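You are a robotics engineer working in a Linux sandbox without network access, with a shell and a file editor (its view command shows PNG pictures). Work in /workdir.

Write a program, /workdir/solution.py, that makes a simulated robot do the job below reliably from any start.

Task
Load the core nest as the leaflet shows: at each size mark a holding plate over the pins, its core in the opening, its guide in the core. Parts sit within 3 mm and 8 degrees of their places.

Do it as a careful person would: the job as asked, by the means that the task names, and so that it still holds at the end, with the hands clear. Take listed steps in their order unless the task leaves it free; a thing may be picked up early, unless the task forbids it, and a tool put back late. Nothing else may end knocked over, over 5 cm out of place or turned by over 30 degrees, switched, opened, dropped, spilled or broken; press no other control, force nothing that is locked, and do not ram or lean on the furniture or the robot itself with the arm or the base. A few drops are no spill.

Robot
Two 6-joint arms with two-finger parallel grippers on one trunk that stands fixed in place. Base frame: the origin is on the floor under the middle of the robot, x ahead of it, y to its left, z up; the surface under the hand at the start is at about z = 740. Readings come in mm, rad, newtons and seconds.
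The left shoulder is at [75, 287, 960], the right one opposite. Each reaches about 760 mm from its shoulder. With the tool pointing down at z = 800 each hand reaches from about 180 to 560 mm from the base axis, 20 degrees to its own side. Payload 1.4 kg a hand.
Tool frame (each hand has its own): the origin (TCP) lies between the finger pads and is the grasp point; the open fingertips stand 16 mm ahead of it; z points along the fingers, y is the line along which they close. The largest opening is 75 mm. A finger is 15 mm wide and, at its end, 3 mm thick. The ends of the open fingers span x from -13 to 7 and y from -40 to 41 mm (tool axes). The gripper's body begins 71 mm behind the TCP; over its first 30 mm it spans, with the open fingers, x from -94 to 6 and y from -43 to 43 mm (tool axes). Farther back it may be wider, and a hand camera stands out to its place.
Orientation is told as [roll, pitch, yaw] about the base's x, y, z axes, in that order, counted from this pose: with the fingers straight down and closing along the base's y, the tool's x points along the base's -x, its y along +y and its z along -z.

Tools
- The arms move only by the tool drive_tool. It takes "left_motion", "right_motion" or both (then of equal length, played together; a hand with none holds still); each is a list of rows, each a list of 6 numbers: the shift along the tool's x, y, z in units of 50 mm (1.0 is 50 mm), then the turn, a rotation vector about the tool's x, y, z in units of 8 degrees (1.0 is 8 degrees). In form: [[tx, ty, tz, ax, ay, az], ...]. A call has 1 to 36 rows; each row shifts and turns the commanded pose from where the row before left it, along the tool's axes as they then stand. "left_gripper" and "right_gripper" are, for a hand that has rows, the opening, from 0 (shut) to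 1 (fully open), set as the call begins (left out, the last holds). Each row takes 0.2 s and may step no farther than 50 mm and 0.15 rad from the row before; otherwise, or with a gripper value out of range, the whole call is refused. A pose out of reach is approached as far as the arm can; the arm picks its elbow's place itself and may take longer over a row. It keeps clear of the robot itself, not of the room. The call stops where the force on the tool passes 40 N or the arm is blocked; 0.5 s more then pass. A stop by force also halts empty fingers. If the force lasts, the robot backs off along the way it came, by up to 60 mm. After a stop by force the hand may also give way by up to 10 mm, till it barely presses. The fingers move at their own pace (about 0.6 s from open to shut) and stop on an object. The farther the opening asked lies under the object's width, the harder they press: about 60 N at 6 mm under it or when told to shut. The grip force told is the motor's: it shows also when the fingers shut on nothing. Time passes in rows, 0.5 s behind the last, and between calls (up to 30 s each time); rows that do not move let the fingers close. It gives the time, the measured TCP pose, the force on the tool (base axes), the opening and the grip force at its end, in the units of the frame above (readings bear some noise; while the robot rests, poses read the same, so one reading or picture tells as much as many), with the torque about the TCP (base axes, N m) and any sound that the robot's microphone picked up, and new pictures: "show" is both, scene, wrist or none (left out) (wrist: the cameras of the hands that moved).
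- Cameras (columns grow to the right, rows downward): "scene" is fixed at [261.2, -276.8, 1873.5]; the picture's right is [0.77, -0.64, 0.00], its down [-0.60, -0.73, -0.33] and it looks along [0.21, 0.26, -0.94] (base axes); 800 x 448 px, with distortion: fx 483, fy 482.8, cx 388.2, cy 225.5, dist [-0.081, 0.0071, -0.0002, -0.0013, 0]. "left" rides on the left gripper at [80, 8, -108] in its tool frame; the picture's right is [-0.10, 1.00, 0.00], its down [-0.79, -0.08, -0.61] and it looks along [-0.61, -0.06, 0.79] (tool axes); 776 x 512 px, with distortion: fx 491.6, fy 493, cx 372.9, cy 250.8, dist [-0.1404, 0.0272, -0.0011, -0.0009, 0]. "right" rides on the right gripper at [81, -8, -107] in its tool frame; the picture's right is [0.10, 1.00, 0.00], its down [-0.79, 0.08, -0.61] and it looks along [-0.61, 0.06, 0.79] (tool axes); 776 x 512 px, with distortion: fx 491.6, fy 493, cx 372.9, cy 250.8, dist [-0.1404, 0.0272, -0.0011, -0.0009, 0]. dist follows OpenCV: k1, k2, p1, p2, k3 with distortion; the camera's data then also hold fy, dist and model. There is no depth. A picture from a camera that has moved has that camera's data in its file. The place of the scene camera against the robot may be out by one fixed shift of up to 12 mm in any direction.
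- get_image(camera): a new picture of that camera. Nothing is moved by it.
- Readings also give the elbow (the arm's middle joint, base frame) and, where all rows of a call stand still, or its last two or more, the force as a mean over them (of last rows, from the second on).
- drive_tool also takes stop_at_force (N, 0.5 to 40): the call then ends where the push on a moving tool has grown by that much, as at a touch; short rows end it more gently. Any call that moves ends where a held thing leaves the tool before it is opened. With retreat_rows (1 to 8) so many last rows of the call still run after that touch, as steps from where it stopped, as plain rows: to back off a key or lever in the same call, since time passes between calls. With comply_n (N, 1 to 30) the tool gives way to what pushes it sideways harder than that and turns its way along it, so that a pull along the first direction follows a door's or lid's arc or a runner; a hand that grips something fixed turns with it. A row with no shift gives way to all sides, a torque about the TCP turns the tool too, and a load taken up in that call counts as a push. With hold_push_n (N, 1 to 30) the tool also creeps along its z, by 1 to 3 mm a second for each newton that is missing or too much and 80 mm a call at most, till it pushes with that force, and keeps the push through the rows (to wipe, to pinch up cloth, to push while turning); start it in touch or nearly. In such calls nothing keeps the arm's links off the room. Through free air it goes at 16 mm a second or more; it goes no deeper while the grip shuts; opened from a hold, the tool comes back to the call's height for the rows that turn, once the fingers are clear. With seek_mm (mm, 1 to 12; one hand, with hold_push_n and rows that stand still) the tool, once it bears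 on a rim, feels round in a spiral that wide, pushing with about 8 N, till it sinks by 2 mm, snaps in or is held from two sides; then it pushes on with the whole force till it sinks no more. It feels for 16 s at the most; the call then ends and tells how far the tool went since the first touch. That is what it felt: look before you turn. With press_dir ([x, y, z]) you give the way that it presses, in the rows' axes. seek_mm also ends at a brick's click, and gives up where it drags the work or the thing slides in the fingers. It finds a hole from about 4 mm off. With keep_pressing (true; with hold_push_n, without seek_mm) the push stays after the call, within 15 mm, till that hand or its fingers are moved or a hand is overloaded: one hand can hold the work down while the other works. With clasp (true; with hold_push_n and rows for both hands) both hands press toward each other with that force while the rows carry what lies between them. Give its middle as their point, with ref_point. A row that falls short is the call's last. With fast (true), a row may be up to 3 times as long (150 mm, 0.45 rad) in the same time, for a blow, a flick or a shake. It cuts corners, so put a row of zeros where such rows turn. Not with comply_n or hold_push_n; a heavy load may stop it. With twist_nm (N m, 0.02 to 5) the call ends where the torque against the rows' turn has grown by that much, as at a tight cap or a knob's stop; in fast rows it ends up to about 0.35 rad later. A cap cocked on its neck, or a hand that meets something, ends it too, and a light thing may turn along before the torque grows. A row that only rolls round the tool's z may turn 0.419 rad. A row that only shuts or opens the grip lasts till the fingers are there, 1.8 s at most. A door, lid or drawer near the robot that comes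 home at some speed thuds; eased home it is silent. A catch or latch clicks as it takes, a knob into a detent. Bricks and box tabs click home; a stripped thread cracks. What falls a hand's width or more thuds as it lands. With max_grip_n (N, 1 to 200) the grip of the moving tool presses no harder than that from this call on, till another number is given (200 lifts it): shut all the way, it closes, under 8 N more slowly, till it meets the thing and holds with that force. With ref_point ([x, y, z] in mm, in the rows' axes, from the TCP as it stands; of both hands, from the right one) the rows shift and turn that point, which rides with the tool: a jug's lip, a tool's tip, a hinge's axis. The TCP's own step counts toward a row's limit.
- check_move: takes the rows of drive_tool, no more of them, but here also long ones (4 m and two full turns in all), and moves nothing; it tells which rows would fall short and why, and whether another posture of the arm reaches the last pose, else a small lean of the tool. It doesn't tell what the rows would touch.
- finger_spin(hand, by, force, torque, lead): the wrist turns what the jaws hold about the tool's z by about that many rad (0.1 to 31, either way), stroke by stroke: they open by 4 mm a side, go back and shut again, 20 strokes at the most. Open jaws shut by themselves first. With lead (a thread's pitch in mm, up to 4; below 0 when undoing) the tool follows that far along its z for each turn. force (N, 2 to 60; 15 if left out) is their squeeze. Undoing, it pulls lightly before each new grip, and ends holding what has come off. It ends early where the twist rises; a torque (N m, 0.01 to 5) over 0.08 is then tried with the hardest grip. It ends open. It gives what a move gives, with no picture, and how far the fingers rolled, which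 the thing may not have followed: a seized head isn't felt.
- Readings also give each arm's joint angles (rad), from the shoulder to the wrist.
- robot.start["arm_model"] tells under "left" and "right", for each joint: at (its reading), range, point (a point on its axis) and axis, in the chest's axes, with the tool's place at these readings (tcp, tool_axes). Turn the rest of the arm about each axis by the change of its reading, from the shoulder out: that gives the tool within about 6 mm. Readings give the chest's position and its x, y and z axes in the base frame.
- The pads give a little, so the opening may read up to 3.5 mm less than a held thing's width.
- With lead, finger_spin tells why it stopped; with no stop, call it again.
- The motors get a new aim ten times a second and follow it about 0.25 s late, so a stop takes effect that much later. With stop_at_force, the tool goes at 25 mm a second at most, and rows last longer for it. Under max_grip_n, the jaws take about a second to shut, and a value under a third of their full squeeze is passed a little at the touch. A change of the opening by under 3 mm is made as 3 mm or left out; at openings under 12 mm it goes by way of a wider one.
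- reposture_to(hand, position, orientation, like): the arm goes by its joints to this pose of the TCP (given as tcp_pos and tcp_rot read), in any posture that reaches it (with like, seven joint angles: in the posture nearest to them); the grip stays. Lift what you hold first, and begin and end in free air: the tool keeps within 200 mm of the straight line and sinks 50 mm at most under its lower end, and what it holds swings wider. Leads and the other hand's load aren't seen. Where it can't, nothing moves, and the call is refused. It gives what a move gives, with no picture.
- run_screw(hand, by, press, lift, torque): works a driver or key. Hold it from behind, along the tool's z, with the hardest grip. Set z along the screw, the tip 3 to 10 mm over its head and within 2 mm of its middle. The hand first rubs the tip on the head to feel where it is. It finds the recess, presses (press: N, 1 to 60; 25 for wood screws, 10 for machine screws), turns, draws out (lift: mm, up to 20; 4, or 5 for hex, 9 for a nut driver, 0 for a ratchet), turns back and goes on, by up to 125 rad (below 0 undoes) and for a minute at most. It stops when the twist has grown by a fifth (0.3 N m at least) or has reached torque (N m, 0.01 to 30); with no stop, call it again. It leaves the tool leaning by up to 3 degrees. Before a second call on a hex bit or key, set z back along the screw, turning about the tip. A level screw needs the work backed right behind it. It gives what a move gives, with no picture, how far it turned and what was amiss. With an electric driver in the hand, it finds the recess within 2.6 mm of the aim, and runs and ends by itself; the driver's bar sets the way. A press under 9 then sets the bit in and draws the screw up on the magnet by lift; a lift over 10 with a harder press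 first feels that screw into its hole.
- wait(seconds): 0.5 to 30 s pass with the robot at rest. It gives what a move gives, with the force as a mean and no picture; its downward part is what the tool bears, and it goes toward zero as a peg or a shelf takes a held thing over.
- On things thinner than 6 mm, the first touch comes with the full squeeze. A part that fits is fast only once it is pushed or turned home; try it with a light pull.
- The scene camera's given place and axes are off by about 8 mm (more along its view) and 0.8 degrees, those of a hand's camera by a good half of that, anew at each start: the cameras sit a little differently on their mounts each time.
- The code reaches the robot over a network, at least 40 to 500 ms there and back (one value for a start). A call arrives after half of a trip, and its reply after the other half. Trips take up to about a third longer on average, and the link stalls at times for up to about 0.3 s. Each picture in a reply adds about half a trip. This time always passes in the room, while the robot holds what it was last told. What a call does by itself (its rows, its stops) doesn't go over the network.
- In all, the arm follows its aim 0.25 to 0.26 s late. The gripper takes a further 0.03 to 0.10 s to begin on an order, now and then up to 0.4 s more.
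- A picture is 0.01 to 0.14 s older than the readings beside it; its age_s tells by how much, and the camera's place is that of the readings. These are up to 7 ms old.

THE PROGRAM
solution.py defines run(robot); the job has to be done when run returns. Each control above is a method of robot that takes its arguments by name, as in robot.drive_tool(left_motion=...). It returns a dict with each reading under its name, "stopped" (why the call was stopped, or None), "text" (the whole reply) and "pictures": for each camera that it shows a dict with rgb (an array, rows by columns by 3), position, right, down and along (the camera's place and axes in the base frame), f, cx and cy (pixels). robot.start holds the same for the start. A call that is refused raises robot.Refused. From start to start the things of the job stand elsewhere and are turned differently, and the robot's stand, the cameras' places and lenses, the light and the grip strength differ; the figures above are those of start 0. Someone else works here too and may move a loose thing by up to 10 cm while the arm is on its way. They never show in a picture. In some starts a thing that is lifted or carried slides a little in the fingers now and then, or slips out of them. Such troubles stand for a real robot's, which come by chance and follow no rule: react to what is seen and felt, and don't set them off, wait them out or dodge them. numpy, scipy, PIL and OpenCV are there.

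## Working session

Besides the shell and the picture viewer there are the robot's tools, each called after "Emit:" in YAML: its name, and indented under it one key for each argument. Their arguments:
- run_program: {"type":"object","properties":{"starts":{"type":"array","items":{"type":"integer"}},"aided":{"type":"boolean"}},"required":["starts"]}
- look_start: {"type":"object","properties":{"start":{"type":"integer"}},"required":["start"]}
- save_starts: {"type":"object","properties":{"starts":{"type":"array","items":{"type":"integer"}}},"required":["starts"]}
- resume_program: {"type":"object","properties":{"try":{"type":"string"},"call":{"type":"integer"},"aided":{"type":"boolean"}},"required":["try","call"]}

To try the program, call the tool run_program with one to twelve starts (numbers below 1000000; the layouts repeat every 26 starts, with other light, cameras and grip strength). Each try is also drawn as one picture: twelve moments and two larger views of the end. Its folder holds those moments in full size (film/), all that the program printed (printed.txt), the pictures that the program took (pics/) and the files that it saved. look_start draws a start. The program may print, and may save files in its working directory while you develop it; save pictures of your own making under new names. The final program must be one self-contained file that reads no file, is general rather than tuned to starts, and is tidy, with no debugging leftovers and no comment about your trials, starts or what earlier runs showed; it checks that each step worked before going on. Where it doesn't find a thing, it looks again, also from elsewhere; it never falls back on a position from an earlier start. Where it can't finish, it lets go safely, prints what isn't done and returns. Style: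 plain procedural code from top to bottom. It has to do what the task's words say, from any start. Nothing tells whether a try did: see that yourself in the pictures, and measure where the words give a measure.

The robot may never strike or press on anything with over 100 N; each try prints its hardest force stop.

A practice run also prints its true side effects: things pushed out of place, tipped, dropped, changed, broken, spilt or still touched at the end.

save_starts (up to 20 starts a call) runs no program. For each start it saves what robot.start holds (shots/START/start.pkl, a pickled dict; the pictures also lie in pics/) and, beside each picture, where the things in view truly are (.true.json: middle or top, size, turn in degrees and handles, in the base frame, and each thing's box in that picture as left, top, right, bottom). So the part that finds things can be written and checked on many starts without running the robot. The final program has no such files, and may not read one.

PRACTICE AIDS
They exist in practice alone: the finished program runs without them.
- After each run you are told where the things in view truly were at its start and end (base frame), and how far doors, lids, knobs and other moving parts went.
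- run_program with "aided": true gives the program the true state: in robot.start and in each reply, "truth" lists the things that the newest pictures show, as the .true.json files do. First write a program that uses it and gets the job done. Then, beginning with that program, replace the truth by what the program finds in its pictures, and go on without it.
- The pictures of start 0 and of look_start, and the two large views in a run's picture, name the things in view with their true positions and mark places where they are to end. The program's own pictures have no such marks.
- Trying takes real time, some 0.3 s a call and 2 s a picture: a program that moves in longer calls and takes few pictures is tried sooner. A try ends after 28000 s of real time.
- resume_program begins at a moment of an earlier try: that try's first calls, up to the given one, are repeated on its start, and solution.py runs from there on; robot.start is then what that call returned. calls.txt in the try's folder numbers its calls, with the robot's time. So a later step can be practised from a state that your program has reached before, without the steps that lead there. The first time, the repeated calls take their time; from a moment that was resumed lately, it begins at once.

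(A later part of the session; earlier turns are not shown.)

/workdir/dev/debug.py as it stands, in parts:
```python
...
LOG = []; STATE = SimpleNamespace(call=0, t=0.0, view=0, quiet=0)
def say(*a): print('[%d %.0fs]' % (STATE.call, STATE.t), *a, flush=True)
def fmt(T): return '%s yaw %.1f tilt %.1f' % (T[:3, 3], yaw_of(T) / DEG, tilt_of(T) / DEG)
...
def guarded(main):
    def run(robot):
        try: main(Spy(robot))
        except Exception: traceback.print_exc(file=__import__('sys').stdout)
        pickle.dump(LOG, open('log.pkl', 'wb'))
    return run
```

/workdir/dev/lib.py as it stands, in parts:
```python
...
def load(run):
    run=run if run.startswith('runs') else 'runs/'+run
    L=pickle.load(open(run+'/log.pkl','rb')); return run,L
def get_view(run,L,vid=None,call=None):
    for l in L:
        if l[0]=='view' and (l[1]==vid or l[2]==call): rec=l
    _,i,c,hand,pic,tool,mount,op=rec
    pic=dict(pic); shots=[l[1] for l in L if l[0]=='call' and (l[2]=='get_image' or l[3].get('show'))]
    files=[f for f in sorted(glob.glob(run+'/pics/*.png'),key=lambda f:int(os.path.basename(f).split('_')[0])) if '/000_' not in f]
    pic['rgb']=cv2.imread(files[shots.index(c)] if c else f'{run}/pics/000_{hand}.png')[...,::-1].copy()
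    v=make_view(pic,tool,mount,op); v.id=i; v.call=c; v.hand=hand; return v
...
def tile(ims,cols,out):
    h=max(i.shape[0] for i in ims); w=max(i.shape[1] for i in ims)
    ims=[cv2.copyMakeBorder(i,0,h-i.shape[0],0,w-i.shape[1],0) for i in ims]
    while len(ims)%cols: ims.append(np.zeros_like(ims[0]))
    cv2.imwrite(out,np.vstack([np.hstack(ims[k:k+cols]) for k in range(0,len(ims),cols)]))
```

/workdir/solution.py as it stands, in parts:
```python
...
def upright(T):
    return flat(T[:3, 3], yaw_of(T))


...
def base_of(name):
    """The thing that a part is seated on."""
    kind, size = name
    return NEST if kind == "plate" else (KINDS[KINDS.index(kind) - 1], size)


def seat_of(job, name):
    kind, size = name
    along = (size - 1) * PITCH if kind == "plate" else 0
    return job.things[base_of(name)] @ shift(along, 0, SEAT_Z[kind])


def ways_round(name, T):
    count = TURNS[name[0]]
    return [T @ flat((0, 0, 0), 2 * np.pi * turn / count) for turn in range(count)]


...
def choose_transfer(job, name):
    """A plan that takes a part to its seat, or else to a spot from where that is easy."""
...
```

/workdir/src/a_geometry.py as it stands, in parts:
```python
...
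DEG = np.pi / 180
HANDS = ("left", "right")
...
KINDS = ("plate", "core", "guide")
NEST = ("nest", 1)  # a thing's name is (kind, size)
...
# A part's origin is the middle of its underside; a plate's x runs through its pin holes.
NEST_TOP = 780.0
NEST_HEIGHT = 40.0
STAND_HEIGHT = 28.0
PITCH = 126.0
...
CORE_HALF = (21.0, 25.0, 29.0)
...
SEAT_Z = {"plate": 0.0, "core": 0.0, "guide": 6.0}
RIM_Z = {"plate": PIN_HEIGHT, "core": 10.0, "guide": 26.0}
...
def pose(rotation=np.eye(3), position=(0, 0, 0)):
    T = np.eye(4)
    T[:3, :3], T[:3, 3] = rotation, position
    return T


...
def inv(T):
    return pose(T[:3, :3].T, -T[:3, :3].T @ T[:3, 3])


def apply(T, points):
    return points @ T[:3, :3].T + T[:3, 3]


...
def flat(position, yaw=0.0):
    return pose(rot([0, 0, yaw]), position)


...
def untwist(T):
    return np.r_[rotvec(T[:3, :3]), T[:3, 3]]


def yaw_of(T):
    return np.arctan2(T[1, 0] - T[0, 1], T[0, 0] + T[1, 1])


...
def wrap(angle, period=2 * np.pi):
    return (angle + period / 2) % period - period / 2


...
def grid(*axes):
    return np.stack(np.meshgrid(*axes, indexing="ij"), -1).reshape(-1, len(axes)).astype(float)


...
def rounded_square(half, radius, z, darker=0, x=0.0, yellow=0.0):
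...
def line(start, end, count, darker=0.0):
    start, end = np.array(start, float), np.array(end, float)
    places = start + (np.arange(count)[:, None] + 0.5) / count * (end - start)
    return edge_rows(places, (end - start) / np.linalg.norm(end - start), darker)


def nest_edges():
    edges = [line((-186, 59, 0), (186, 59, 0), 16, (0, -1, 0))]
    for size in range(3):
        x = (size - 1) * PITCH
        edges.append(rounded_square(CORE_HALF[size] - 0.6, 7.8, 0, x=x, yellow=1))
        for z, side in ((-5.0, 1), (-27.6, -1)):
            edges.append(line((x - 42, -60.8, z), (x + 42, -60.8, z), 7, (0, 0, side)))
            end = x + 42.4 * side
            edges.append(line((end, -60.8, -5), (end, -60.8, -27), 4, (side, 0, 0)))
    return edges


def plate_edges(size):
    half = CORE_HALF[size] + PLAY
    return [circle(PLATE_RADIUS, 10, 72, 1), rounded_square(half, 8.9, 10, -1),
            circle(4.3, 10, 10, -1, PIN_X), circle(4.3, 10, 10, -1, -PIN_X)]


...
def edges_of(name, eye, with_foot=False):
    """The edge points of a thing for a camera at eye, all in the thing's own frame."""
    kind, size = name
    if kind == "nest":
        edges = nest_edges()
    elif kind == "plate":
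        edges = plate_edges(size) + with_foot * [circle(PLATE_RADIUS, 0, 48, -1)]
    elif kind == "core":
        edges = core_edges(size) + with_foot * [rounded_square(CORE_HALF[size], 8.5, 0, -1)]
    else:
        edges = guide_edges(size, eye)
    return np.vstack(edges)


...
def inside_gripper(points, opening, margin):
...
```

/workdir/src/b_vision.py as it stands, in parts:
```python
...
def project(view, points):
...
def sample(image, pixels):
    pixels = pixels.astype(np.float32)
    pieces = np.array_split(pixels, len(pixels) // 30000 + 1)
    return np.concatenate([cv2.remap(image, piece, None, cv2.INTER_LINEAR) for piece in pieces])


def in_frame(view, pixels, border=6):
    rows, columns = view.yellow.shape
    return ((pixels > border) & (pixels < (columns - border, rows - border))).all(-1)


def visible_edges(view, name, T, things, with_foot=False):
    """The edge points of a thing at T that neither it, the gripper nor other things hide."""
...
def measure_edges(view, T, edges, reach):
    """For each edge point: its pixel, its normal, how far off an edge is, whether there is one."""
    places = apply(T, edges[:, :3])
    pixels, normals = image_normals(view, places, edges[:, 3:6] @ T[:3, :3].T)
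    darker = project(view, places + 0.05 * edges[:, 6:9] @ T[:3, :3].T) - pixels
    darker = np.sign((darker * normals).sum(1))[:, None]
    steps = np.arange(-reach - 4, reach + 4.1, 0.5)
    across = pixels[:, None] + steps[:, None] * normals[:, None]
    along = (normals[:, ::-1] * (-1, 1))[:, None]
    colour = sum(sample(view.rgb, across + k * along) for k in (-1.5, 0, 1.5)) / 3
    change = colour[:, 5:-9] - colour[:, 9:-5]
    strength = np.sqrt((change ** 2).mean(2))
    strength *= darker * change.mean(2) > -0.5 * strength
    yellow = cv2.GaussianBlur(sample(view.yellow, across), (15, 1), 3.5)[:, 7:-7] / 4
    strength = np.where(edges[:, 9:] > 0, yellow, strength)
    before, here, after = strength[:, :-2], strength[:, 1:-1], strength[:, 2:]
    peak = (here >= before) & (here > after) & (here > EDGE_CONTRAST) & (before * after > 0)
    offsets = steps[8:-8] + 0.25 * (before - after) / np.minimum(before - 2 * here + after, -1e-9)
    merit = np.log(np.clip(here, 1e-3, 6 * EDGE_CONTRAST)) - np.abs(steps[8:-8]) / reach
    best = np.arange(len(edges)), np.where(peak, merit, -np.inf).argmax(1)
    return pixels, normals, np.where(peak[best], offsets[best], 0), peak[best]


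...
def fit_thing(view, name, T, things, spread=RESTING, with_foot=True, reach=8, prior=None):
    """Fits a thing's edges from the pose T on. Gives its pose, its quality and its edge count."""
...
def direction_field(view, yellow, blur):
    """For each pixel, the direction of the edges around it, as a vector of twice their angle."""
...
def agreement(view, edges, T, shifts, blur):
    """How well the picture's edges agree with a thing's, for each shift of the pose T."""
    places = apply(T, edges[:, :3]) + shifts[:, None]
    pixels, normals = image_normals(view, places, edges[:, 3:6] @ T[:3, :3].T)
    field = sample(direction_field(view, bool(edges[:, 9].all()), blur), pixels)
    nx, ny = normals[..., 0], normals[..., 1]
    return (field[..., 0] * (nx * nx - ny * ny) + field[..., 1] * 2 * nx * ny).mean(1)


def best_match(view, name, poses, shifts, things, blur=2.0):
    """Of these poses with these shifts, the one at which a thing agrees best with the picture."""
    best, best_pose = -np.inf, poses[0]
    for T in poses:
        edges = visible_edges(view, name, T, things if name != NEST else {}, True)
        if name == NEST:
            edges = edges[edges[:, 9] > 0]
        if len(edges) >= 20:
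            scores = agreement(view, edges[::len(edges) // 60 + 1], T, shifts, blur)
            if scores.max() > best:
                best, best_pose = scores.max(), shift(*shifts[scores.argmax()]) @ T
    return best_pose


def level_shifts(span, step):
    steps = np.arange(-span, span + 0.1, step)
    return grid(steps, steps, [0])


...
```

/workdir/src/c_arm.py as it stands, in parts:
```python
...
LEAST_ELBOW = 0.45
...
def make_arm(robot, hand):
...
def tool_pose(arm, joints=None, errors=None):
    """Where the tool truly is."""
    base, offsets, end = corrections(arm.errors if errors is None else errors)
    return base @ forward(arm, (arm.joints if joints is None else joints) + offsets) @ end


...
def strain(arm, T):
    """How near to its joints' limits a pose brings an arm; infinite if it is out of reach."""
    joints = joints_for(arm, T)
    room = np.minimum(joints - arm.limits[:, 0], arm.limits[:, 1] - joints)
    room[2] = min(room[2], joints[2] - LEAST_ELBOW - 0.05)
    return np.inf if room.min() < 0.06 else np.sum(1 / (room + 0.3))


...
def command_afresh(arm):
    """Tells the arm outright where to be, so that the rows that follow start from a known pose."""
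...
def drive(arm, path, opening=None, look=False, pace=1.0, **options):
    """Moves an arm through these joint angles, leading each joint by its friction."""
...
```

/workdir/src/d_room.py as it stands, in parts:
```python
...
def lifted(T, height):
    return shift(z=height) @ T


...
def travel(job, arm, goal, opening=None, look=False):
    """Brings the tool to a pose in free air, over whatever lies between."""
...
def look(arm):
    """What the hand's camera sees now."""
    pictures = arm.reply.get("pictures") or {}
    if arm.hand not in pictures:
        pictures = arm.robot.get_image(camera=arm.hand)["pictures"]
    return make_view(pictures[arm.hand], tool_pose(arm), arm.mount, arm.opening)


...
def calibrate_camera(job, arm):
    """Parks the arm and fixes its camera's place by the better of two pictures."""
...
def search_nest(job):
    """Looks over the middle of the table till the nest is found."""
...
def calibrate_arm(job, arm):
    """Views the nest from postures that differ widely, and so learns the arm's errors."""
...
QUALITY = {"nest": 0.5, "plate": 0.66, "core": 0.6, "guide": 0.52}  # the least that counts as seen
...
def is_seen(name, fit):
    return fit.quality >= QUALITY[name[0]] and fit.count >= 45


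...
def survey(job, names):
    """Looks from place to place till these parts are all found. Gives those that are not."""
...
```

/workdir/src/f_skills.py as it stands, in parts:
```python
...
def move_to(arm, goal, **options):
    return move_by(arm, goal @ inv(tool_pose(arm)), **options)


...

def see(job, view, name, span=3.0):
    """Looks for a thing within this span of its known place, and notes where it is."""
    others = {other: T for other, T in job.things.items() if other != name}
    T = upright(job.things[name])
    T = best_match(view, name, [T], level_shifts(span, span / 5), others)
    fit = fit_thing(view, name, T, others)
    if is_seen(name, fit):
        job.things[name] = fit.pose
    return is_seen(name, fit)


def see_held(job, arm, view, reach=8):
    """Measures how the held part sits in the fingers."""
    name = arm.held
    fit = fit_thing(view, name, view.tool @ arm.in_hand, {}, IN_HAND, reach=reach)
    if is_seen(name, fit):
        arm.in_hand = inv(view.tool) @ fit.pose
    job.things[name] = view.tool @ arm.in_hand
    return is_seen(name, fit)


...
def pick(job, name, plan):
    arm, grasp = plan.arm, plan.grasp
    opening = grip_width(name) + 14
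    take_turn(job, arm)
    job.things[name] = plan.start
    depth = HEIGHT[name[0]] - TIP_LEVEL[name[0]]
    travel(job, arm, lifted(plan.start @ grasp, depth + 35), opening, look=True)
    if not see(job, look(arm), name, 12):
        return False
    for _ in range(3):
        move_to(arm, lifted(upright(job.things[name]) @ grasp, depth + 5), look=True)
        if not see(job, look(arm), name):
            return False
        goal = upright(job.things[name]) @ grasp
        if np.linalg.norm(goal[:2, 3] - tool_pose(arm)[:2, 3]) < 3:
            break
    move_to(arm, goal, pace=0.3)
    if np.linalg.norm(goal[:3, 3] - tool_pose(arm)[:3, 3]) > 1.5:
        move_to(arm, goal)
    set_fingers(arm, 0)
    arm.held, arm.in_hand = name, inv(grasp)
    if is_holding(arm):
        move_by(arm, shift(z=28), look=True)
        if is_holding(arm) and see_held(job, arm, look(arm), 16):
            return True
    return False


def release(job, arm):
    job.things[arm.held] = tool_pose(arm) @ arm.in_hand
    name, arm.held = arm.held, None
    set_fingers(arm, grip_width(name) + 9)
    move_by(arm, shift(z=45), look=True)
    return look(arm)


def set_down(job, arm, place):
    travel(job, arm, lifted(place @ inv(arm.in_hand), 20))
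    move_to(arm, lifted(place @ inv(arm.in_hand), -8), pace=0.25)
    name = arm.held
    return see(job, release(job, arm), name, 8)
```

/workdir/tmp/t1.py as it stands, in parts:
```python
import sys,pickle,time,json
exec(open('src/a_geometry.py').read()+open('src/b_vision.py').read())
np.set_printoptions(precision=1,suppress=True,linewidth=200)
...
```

View /workdir/tmp/a.png

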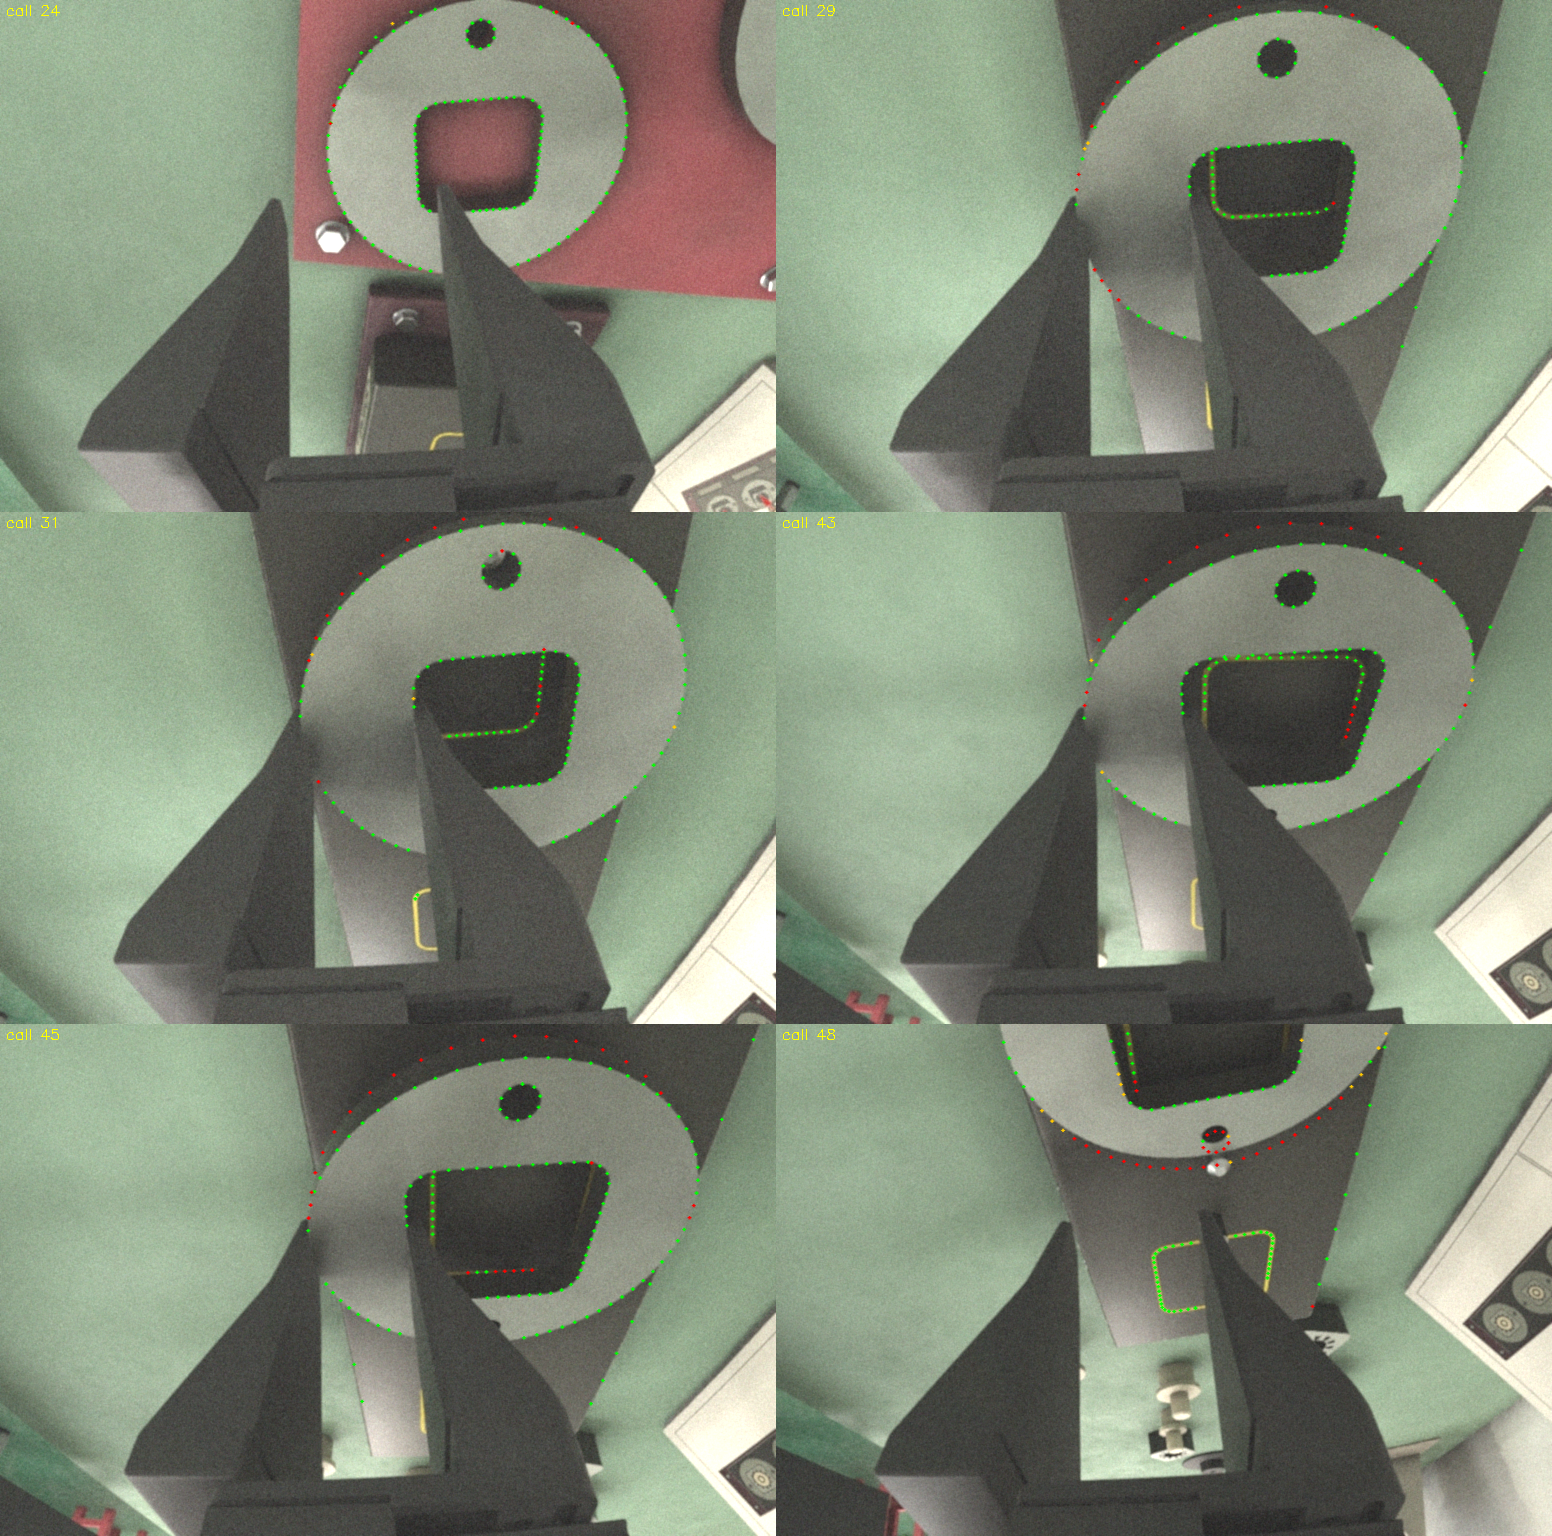

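```bash
cd /workdir; cat > tmp/t5.py <<'E'
exec(open('/workdir/dev/lib.py').read())
rows={}
for r in ('009_start0','009_start12','010_start4'):
    run,L=load(r)
    F={}
    for l in L:
        if l[0]=='fit' and l[2]==NEST and l[8]>.9 and l[9]>120: F[l[1]]=l[7]
    for vid,T in F.items():
        v=get_view(run,L,vid); eye=apply(inv(T),v.camera[:3,3])
        for k,(a,b,out) in dict(far=((-170,59.5,0),(170,59.5,0),(0,1,0)),near=((-170,-59.5,0),(170,-59.5,0),(0,-1,0)),lo=((-186,-50,0),(-186,50,0),(-1,0,0)),hi=((186,-50,0),(186,50,0),(1,0,0))).items():
            e=line(a,b,40); out=np.array(out,float)
            P=apply(T,e[:,:3]); px=project(v,P)
            ray=v.camera[:3,3]-P; ray/=np.linalg.norm(ray,axis=1,keepdims=True)
            hid=inside_gripper(apply(inv(v.tool),v.camera[:3,3]-ray[:,None]*np.arange(60,220,2.)[:,None]),0,3).any(1)
            e=e[in_frame(v,px)&~hid]
            if len(e)<10: continue
            px,n,off,found=measure_edges(v,T,e,5)
            sl=((project(v,apply(T,e[:,:3]+out*.1))-px)*n).sum(1)*10
            ang=np.degrees(np.arctan2((np.array(a)-eye)@out,eye[2]))
            if found.mean()>.5: rows.setdefault(k,[]).append((round(ang),round(float(np.median((off/sl)[found])),2),round(float(found.mean()),1)))
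for k,v in rows.items(): print(k,sorted(v))
ims=[]
run,L=load('010_start4')
F={l[1]:l[7] for l in L if l[0]=='fit' and l[2]==NEST and l[8]>.9 and l[9]>170}
for vid in list(F)[1::3][:3]:
    v=get_view(run,L,vid); g=grid(np.arange(-80,80,.3),np.arange(-225,225,.3),[0])[:,[1,0,2]]
    px=project(v,apply(F[vid],g)).reshape(len(np.arange(-80,80,.3)),-1,2).astype(np.float32)
    ims.append(np.clip(cv2.remap(v.picture['rgb'],px,None,cv2.INTER_CUBIC)[::-1,:,::-1]*1.6,0,255).astype(np.uint8))
tile(ims,1,'tmp/a.png')
E
python3 tmp/t5.py
```

```text
far [(34, -0.38, 1.0), (37, -0.41, 1.0), (39, -0.53, 1.0), (40, -0.52, 1.0), (40, -0.5, 1.0), (42, -0.61, 1.0), (43, -0.7, 1.0), (43, -0.63, 1.0), (44, -0.72, 1.0), (44, -0.6, 1.0), (47, -0.9, 1.0), (47, -0.72, 1.0), (47, -0.71, 1.0), (49, -0.77, 1.0), (51, -0.8, 1.0), (51, -0.77, 1.0), (52, -0.96, 1.0), (53, -1.03, 1.0), (54, -0.95, 1.0), (54, -0.91, 1.0), (57, -1.01, 1.0), (58, -1.33, 1.0), (58, -1.22, 1.0), (60, -1.15, 1.0), (60, -1.15, 1.0), (61, -1.25, 1.0), (61, -1.18, 1.0), (62, -1.31, 1.0), (62, -1.3, 1.0), (62, -1.28, 1.0), (62, -1.23, 1.0), (62, -1.15, 1.0), (63, -1.22, 1.0), (63, -1.1, 1.0), (64, -1.28, 1.0), (65, -1.33, 1.0)]
near [(-51, 2.62, 0.7), (-51, 2.88, 0.9), (-50, 2.45, 0.7), (-50, 2.68, 0.8), (-50, 2.81, 0.8), (-50, 2.85, 0.9), (-49, 2.54, 0.9), (-49, 2.78, 0.9), (-46, 2.19, 0.8), (-42, 0.02, 1.0), (-42, 1.82, 0.5), (-40, 0.33, 1.0), (-39, 1.78, 0.9), (-31, -0.61, 1.0), (-31, 0.19, 1.0), (-31, 1.28, 0.9), (-31, 1.53, 1.0), (-27, 1.33, 0.8), (-26, 1.34, 1.0), (-25, 1.18, 0.9), (-25, 1.34, 1.0), (-24, 1.14, 0.7), (-24, 3.3, 0.6), (-22, 1.02, 0.8), (-21, 0.49, 1.0), (-16, 2.26, 0.8), (-16, 2.36, 0.6), (-16, 2.53, 0.8), (-11, 1.86, 1.0), (-7, 0.36, 1.0)]
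lo [(-25, 1.84, 0.6), (-12, 1.74, 0.7), (12, 1.44, 0.9), (17, 1.11, 1.0), (19, 1.23, 1.0), (25, 0.9, 1.0), (26, 0.92, 1.0), (32, 0.26, 1.0), (35, 0.93, 1.0), (37, 0.67, 1.0), (38, -0.01, 1.0), (38, 1.11, 1.0), (39, 2.79, 1.0), (42, -0.46, 1.0), (42, -0.22, 1.0), (48, -0.57, 1.0), (53, -1.29, 1.0), (57, 0.79, 1.0), (60, 0.75, 1.0), (60, 0.8, 1.0), (61, 0.17, 0.9), (61, 0.73, 1.0), (62, 0.76, 1.0), (64, 0.28, 1.0), (65, 0.89, 0.9), (66, 0.02, 1.0), (67, -0.39, 0.9), (69, -0.59, 1.0), (69, -0.45, 1.0), (70, -0.77, 0.9), (70, -0.73, 1.0)]
hi [(-24, 1.82, 0.7), (-20, 1.74, 0.5), (0, 0.65, 1.0), (6, 0.24, 0.9), (9, 0.25, 0.9), (19, 0.24, 1.0), (22, 0.27, 0.8), (24, 0.31, 1.0), (33, -0.47, 1.0), (34, 0.26, 1.0), (35, -0.49, 1.0), (44, -0.04, 1.0), (46, -0.2, 0.9), (48, -0.16, 1.0), (50, -0.35, 1.0), (52, -0.6, 1.0), (52, -0.25, 1.0), (52, -0.16, 1.0), (54, -0.58, 1.0), (55, -0.36, 1.0), (58, -0.26, 0.9), (62, -0.57, 1.0), (67, -0.55, 1.0), (69, -0.77, 0.8), (69, -0.26, 1.0)]
```

View /workdir/tmp/a.png

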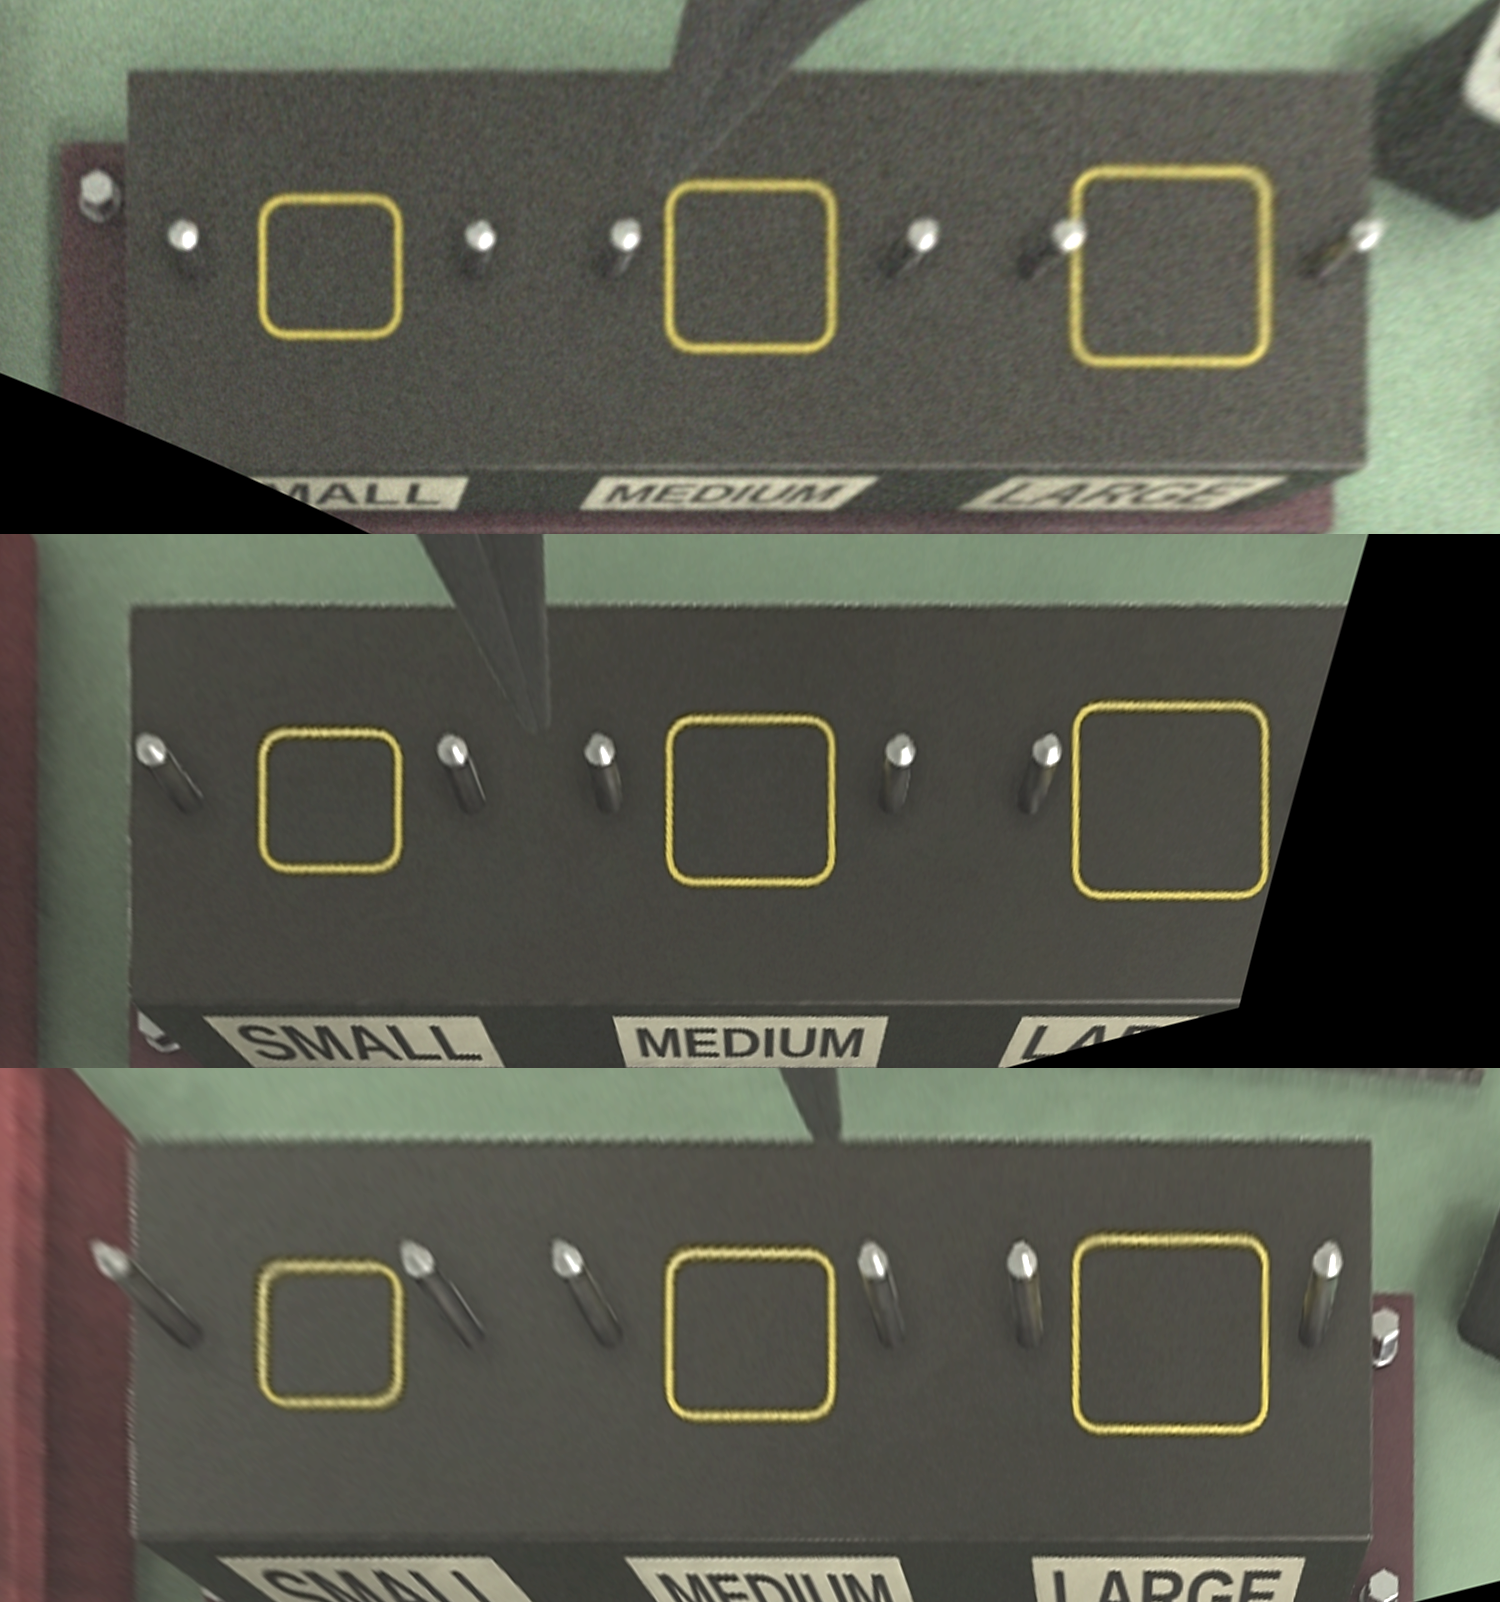

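```bash
cd /workdir; python3 - <<'E'
s=open('src/a_geometry.py').read()
s=s.replace("NEST_TOP = 780.0\nNEST_HEIGHT = 40.0","NEST_TOP = 782.0\nNEST_HEIGHT = 42.0")
a=s.index('def nest_edges'); b=s.index('def plate_edges')
s=s[:a]+'''def nest_edges(eye):
    edges = []
    for side in (-1, 1):  # the top's edges count where the camera sees no side face below them
        if side * eye[1] < 50:
            edges.append(line((-186, side * 59.6, -0.3), (186, side * 59.6, -0.3), 40, (0, -side, 0)))
        if side * eye[0] < 150:
            edges.append(line((side * 186.3, -58, -0.3), (side * 186.3, 58, -0.3), 8, (-side, 0, 0)))
    for size in range(3):
        x = (size - 1) * PITCH
        edges.append(rounded_square(CORE_HALF[size] - 0.6, 7.8, 0.4, x=x, yellow=1))
        for z, side in ((-4.6, 1), (-27.2, -1)):
            edges.append(line((x - 42, -60.8, z), (x + 42, -60.8, z), 7, (0, 0, side)))
            end = x + 42.4 * side
            edges.append(line((end, -60.8, -5), (end, -60.8, -27), 4, (side, 0, 0)))
    return edges


'''+s[b:]
s=s.replace("edges = nest_edges()","edges = nest_edges(eye)")
open('src/a_geometry.py','w').write(s)
s=open('src/c_arm.py').read()
s=s.replace("room[2] = min(room[2], joints[2] - LEAST_ELBOW - 0.05)","room[2] = min(room[2], joints[2] - LEAST_ELBOW - 0.3)")
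open('src/c_arm.py','w').write(s)
s=open('src/d_room.py').read()
s=s.replace('''    return fit.quality >= QUALITY[name[0]] and fit.count >= 45''','''    return fit.quality >= QUALITY[name[0]] and fit.count >= (25 if name == NEST else 45)''')
open('src/d_room.py','w').write(s)
s=open('src/f_skills.py').read()
a=s.index('def see('); b=s.index('def see_held')
s=s[:a]+'''def refit(job, view, name, T, span=3.0):
    """Looks for a standing thing within this span of a pose. Gives its pose, or None."""
    others = {other: where for other, where in job.things.items() if other != name}
    start = best_match(view, name, [upright(T)], level_shifts(span, span / 5), others)
    fit = fit_thing(view, name, start, others)
    return fit.pose if is_seen(name, fit) else None


def see(job, view, name, span=3.0):
    """Looks for a part near its known place, and notes where it is."""
    T = refit(job, view, name, job.things[name], span)
    if T is not None:
        job.things[name] = T
    return T is not None


'''+s[b:]
s=s.replace('''    if not see(job, look(arm), name, 12):
        return False''','''    if not see(job, look(arm), name, 12):
        return False''')
open('src/f_skills.py','w').write(s)
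s=open('src/b_vision.py').read()
s=s.replace('''        edges = visible_edges(view, name, T, things if name != NEST else {}, True)
        if name == NEST:
            edges = edges[edges[:, 9] > 0]
''','''        edges = visible_edges(view, name, T, things, True)
''')
s=s.replace('''    field = sample(direction_field(view, bool(edges[:, 9].all()), blur), pixels)
''','''    field = sample(direction_field(view, False, blur), pixels)
    if edges[:, 9].any():
        field = np.where(edges[:, 9:] > 0, sample(direction_field(view, True, blur), pixels), field / 3)
''')
s=s.replace("    return pixels, normals, np.where(peak[best]","    return pixels, normals, np.where(peak[best]")
open('src/b_vision.py','w').write(s)
E
cat > dev/x4.py <<'E'

def prepare(robot):
    job = SimpleNamespace(arms=[make_arm(robot, hand) for hand in HANDS], things={}, working=None)
    for arm in job.arms: calibrate_camera(job, arm)
    assert search_nest(job); say('nest', fmt(job.things[NEST]))
    for arm in job.arms:
        calibrate_arm(job, arm); e = arm.errors; say('errors', e[:3], e[3:11] / DEG, e[11:])
    say('missing', survey(job, [(k, s) for k in KINDS[1:] for s in range(3)]))
    say('missing', survey(job, [('plate', s) for s in range(3)]))
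    return job
def offset(job, arm, base, span=3):
    name = arm.held; view = look(arm); a = see_held(job, arm, view); qa = LOG[-1][-2:]; b = refit(job, view, base_of(name), base, span); qb = LOG[-1][-2:]
    if b is not None: base = b
    seat = base @ inv(job.things[base_of(name)]) @ seat_of(job, name)
    seat = min(ways_round(name, seat), key=lambda T: abs(wrap(yaw_of(T) - yaw_of(job.things[name]))))
    if name[0] == 'guide': seat = seat @ flat((0, 0, 0), wrap(yaw_of(job.things[name]) - yaw_of(seat)))
    d = untwist(inv(seat) @ job.things[name]); R = seat[:3, :3]; e = untwist(inv(job.things[base_of(name)]) @ base)
    say('  off', R @ d[3:], R @ d[:3] / DEG, 'q %.2f %d' % qa, 'q %.2f %d' % qb, 'w', arm.opening, 'base', base[:3, 3] - job.things[base_of(name)][:3, 3], e[:3] / DEG)
    return base, seat
def insert(job, arm, end):
    name = arm.held; kind = name[0]; rim = RIM_Z[kind] - SEAT_Z[kind]
    travel(job, arm, lifted(end @ inv(arm.in_hand), rim + 25), look=True)
    base, seat = offset(job, arm, job.things[base_of(name)], 10)
    for k in range(2):
        move_to(arm, lifted(seat @ inv(arm.in_hand), rim + 3), look=True, pace=.3)
        base, seat = offset(job, arm, base)
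    z0 = tool_pose(arm)[2, 3]
    move_to(arm, lifted(seat @ inv(arm.in_hand), -5), look=True, pace=.15)
    base, seat = offset(job, arm, base)
    if (inv(seat) @ job.things[name])[2, 3] > 3:
        down = (-tool_pose(arm)[2, :3]).tolist()
        drive(arm, [arm.goal] * 3, look=True, hold_push_n=10, seek_mm=4, press_dir=down)
        say('seek sank %.1f' % (z0 - tool_pose(arm)[2, 3]), [l for l in arm.reply['text'].split('\n') if not l.startswith(('left', 'right', 'chest', 'time'))])
        base, seat = offset(job, arm, base)
        arm.goal, arm.heading = arm.joints, np.zeros(6)
    view = release(job, arm)
    base = refit(job, view, base_of(name), base)
    ok = see(job, view, name, 5)
    say('released', ok, LOG[-1][-2:], None if base is None else untwist(inv(base @ inv(job.things[base_of(name)]) @ seat_of(job, name)) @ job.things[name])[3:])
    job.things[name] = seat_of(job, name)
    command_afresh(arm)
def main(robot):
    job = prepare(robot)
    for kind in KINDS:
        for size in range(3):
            name = (kind, size)
            for step in range(4):
                plan = choose_transfer(job, name)
                if plan is None: say('no plan', name); return
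                say('PLAN', name, plan.arm.hand, round(plan.lean / DEG), plan.seating)
                if not pick(job, name, plan):
                    say('pick failed', plan.arm.opening, LOG[-1][-2:])
                    if plan.arm.held: return
                    say(survey(job, [name])); continue
                d = untwist(plan.grasp @ plan.arm.in_hand); say('picked', plan.arm.opening, d[3:], d[:3] / DEG, 'q %.2f %d' % LOG[-1][-2:])
                if plan.seating: insert(job, plan.arm, plan.end); break
                say('set down', set_down(job, plan.arm, plan.end), fmt(job.things[name]))
run = guarded(main)
E
cat src/*.py dev/debug.py dev/x4.py > solution.py; python3 -c "import solution"
```

```text
(no output)
```

Emit:
run_program:
  starts: [4,7]

```text
start 4: the program ran to its end; ended at 333 s after 126 calls; force stops 0; side effects: nl core large is still touched; picture: runs/011_start4/film.png
truly, at the start (base frame, mm): small bore holding plate middle [464.0, 283.0, 773.0], turned -78.0 degrees; small square core middle [457.0, -515.0, 753.0], turned -63.0 degrees; small bore guide middle [463.0, -441.0, 762.0], turned -138.0 degrees; medium bore holding plate middle [469.0, 435.0, 773.0], turned -104.0 degrees; medium square core middle [578.0, -291.0, 753.0], turned -116.0 degrees; medium bore guide middle [393.0, -273.0, 762.0], turned -115.0 degrees; large bore holding plate middle [587.0, 355.0, 773.0], turned -47.0 degrees; large square core middle [608.0, -416.0, 753.0], turned -60.0 degrees; large bore guide middle [475.0, -342.0, 762.0], turned -53.0 degrees; coil keeper middle [505.0, -665.0, 749.0], turned -90.0 degrees; blue coil middle [505.0, -765.0, 750.0], turned 16.0 degrees
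truly, at the end (base frame, mm): small bore holding plate middle [503.0, 100.0, 787.0], turned -90.0 degrees; small square core middle [503.0, 100.0, 795.0], turned 180.0 degrees; small bore guide middle [463.0, -441.0, 762.0], turned -138.0 degrees; medium bore holding plate middle [502.0, -26.0, 787.0], turned -90.0 degrees; medium square core middle [503.0, -26.0, 795.0], turned -90.0 degrees; large bore holding plate middle [502.0, -150.0, 787.0], turned -90.0 degrees; large square core middle [597.0, -414.0, 759.0], turned -60.0 degrees; large bore guide middle [475.0, -342.0, 762.0], turned -53.0 degrees; red coil middle [605.0, -670.0, 750.0], turned 16.0 degrees; coil keeper middle [505.0, -665.0, 749.0], turned -90.0 degrees; yellow coil middle [595.0, -750.0, 750.0], turned 39.0 degrees; blue coil middle [505.0, -765.0, 750.0], turned 16.0 degrees; leaflet middle [775.0, -70.0, 873.0], turned -96.0 degrees
s] set down True [358.1 138.9 741.5] yaw -26.2 tilt 0.1
[59 161s] PLAN ('plate', 2) right 0 True
[67 182s] picked 22.0 [-1.3  0.2 -0.1] [ 0.2 -1.   0.1] q 0.85 123
[68 186s]   off [-5.6 -1.8 26.6] [ 8.5  2.4 -1. ] q 0.88 120 q 0.80 64 w 22.0 base [-2.1  2.   0.7] [-0.4 -0.1  0.1]
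[69 189s]   off [-0.3  4.5 16. ] [0.3 0.6 0.3] q 0.88 120 q 0.86 42 w 22.0 base [-2.9  2.3  1.1] [-0.5 -0.1  0.2]
[70 190s]   off [-0.5  3.  16.1] [ 0.4 -0.1  0.3] q 0.89 120 q 0.83 42 w 22.0 base [-1.2 -0.3  1.4] [-0.4 -0.1 -0.1]
[71 193s]   off [ 0.4  1.1 -1. ] [ 0.2 -1.3 -0. ] q 0.85 120 q 0.81 47 w 22.0 base [-2.  -1.5  2.7] [-1.5 -0.  -0.1]
[73 197s] released True (np.float64(0.8642857142857143), 140) [-1.4  1.1 -2.6]
[74 198s] PLAN ('core', 0) right 0 False
[81 212s] picked 41.8 [-2.6 -0.  -0.4] [-0.5  1.  -0.6] q 0.85 118
[85 223s] set down True [ 341.6 -118.2  742.7] yaw 34.1 tilt 0.2
[85 223s] PLAN ('core', 0) left 0 True
[92 242s] picked 41.8 [1.8 0.  1.3] [ 0.  -0.8  0.2] q 0.82 113
[94 257s]   off [-3.6  4.2 21.4] [ 0.7  0.9 -0. ] q 0.82 113 q 0.79 87 w 41.8 base [-1.1 -0.4  1.1] [-0.5 -0.1  0.2]
[95 258s]   off [-0.3  1.2 14.1] [0.  0.5 0.2] q 0.76 113 q 0.78 93 w 41.8 base [-2.1 -2.5  0.2] [-0.5 -0.1 -0.1]
[96 260s]   off [-1.7 -2.3 13.8] [-1.7  0.2  0.2] q 0.61 114 q 0.76 88 w 41.8 base [-1.5 -2.6  0.9] [-0.4 -0.1 -0.2]
[97 263s]   off [0.4 0.3 0.7] [ 1.2 -0.4  0.3] q 0.73 113 q 0.74 107 w 41.8 base [-2.  -2.5 -0.2] [-0.4  0.2 -0.5]
[99 266s] released True (np.float64(1.0), 115) [-0.1  0.5  0.1]
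[100 267s] PLAN ('core', 1) right 16 True
[108 286s] picked 49.9 [-0.5 -0.   0.1] [-0.5 -0.3  0.1] q 0.83 119
[109 292s]   off [-9.2 -3.6 13.3] [-1.7  2.6 -0.1] q 0.85 119 q 0.60 88 w 49.9 base [0. 0. 0.] [0. 0. 0.]
[110 294s]   off [ 0.4  0.  15.9] [-0.1 -0.   0.2] q 0.71 119 q 0.74 92 w 49.9 base [ 0.2 -3.7  3.4] [ 0.3  0.1 -0.3]
[111 295s]   off [ 0.4  0.  13.1] [ 0.1 -0.1 -0.2] q 0.71 118 q 0.77 96 w 49.9 base [-0.1 -3.7  3.4] [ 0.2  0.  -0.1]
[112 298s]   off [-0.4 -0.4 -0.9] [ 0.   0.  -0.1] q 0.71 119 q 0.63 112 w 49.9 base [-0.1 -3.7  3.4] [ 0.2  0.  -0.1]
[114 301s] released True (np.float64(1.0), 116) [0.5 0.3 0.3]
[115 302s] PLAN ('core', 2) right 24 False
[116 310s] pick failed 71.9 (np.float64(0.046153846153846156), 130)
[117 315s] spot took 0.2
[118 318s] spotted ('core', 2) [ 633.  -393.4  740.5] yaw 33.5 tilt 0.6 q 1.00 n 136
[118 318s] spot took 0.3
[118 318s] []
[118 318s] PLAN ('core', 2) right 24 False
[126 333s] pick failed 57.7 (np.float64(0.075), 120)

start 7: the program ran to its end; ended at 264 s after 96 calls; force stops 0; side effects: nl core small is still touched; picture: runs/011_start7/film.png
truly, at the start (base frame, mm): small bore holding plate middle [464.0, 233.0, 773.0], turned -78.0 degrees; small square core middle [579.0, -503.0, 753.0], turned -126.0 degrees; small bore guide middle [404.0, -485.0, 762.0], turned 3.0 degrees; medium bore holding plate middle [490.0, 371.0, 773.0], turned -114.0 degrees; medium square core middle [482.0, -373.0, 753.0], turned 48.0 degrees; medium bore guide middle [374.0, -214.0, 762.0], turned -88.0 degrees; large bore holding plate middle [579.0, 278.0, 773.0], turned -59.0 degrees; large square core middle [631.0, -362.0, 753.0], turned 138.0 degrees; large bore guide middle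 [298.0, -335.0, 762.0], turned -15.0 degrees
truly, at the end (base frame, mm): small bore holding plate middle [503.0, 50.0, 787.0], turned -90.0 degrees; small square core middle [571.0, -499.0, 765.0], turned -126.0 degrees; small bore guide middle [404.0, -485.0, 762.0], turned 3.0 degrees; medium bore holding plate middle [463.0, -74.0, 787.0], turned 89.0 degrees; medium square core middle [482.0, -373.0, 753.0], turned 48.0 degrees; medium bore guide middle [374.0, -214.0, 762.0], turned -88.0 degrees; large bore holding plate middle [502.0, -200.0, 787.0], turned -90.0 degrees; large square core middle [631.0, -362.0, 753.0], turned 138.0 degrees; large bore guide middle [298.0, -335.0, 762.0], turned -15.0 degrees; red coil middle [605.0, -720.0, 750.0], turned 16.0 degrees; coil keeper middle [505.0, -715.0, 749.0], turned -90.0 degrees; yellow coil middle [595.0, -800.0, 750.0], turned 39.0 degrees; yellow coil middle [585.0, -885.0, 750.0], turned -30.0 degrees
 116 q 0.73 44 w 30.0 base [-2.2  1.3  2.2] [ 0.  -0.4 -0.2]
[33 104s]   off [0.5 0.6 0.7] [-0.2 -0.4 -0. ] q 0.84 116 q 0.75 40 w 30.0 base [-1.6  0.3  2. ] [ 0.1 -0.3 -0.2]
[35 108s] released True (np.float64(0.888), 125) [-0.1  0.5  0.9]
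[36 109s] PLAN ('plate', 1) left 0 False
[43 127s] picked 25.9 [-0.9  0.1 -0.3] [ 0.5 -0.8 -0.2] q 0.79 118
[47 139s] set down True [323.1 118.4 741. ] yaw -31.2 tilt 0.2
[47 139s] PLAN ('plate', 1) right 0 True
[54 158s] picked 25.9 [0.4 0.  0.5] [-0.3 -0.3 -0. ] q 0.82 123
[55 164s]   off [-37.1   0.5  14.8] [-0.2  8.2  0.6] q 0.76 123 q 0.89 35 w 25.9 base [ 1.  -2.   2.3] [ 0.  -0.4 -0.3]
[56 167s]   off [-37.1   0.5  14.1] [-0.1  7.1  0.4] q 0.80 124 q 0.97 35 w 25.9 base [ 2.5 -2.7  2.6] [ 0.2 -0.4 -0.4]
[57 169s]   off [-37.1   0.6  14.1] [-0.2  7.5  0.3] q 0.80 123 q 1.00 34 w 25.9 base [ 4.1 -2.9  2.3] [ 0.4 -0.4 -0.4]
[58 174s]   off [-37.2   0.4  10.2] [-1.5  3.8  0.3] q 0.79 122 q 0.90 31 w 25.9 base [ 5.7 -3.4  2. ] [ 0.8 -0.1 -0.2]
[59 175s] STOPPED drive_tool stopped in row 3 (right hand): it sank and bears again, or is held from two sides; the commanded pose is now the measured one
[59 175s] seek sank 11.3 ['the right tool went since the first touch: [-5.7, 0.3, -5.2]', 'stopped in row 3 (right hand): it sank and bears again, or is held from two sides; the commanded pose is now the measured one']
[59 175s]   off [-43.9  -0.4   5.7] [-0.8  5.  -0.7] q 0.82 122 q 1.00 37 w 25.9 base [-0.3 -1.8  1.5] [ 0.2 -0.  -0.2]
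[61 179s] released True (np.float64(0.8863636363636364), 132) [ -1.1 -39.2   1. ]
[62 180s] PLAN ('plate', 2) left 4 False
[71 202s] picked 21.9 [-1.5  0.   0.7] [0.6 0.1 0.2] q 0.93 121
[75 213s] set down True [323.  116.  741.7] yaw -31.6 tilt 0.1
[75 213s] PLAN ('plate', 2) right 0 True
[82 232s] picked 21.9 [-1.1  0.1 -0.3] [-0.1 -0.2 -0.2] q 0.83 130
[83 237s]   off [-9.2 -0.4 23.4] [ 0.1  2.2 -0. ] q 0.85 130 q 0.77 71 w 21.9 base [-1.4 -1.   1.3] [-0.2 -0.1  0. ]
[84 239s]   off [-2.3  1.7 17.8] [ 0.7  0.6 -0.1] q 0.87 130 q 0.78 64 w 21.9 base [-1.1 -1.6  0.6] [-0.2 -0.2 -0.1]
[85 240s]   off [-1.5 -1.  16.3] [-0.1  0.2  0. ] q 0.87 130 q 0.82 61 w 21.9 base [-2.   0.9  0.6] [-0.2 -0.3  0.2]
[86 242s]   off [ 0.3 -0.5  1. ] [ 0.1 -0.1  0.1] q 0.82 130 q 0.91 47 w 21.9 base [-2.   1.1  0.2] [-0.1 -0.4  0.2]
[88 246s] released True (np.float64(0.8943089430894309), 123) [0.3 0.5 1.1]
[89 247s] PLAN ('core', 0) right 24 False
[96 264s] pick failed 41.6 (np.float64(0.1452991452991453), 117)
```

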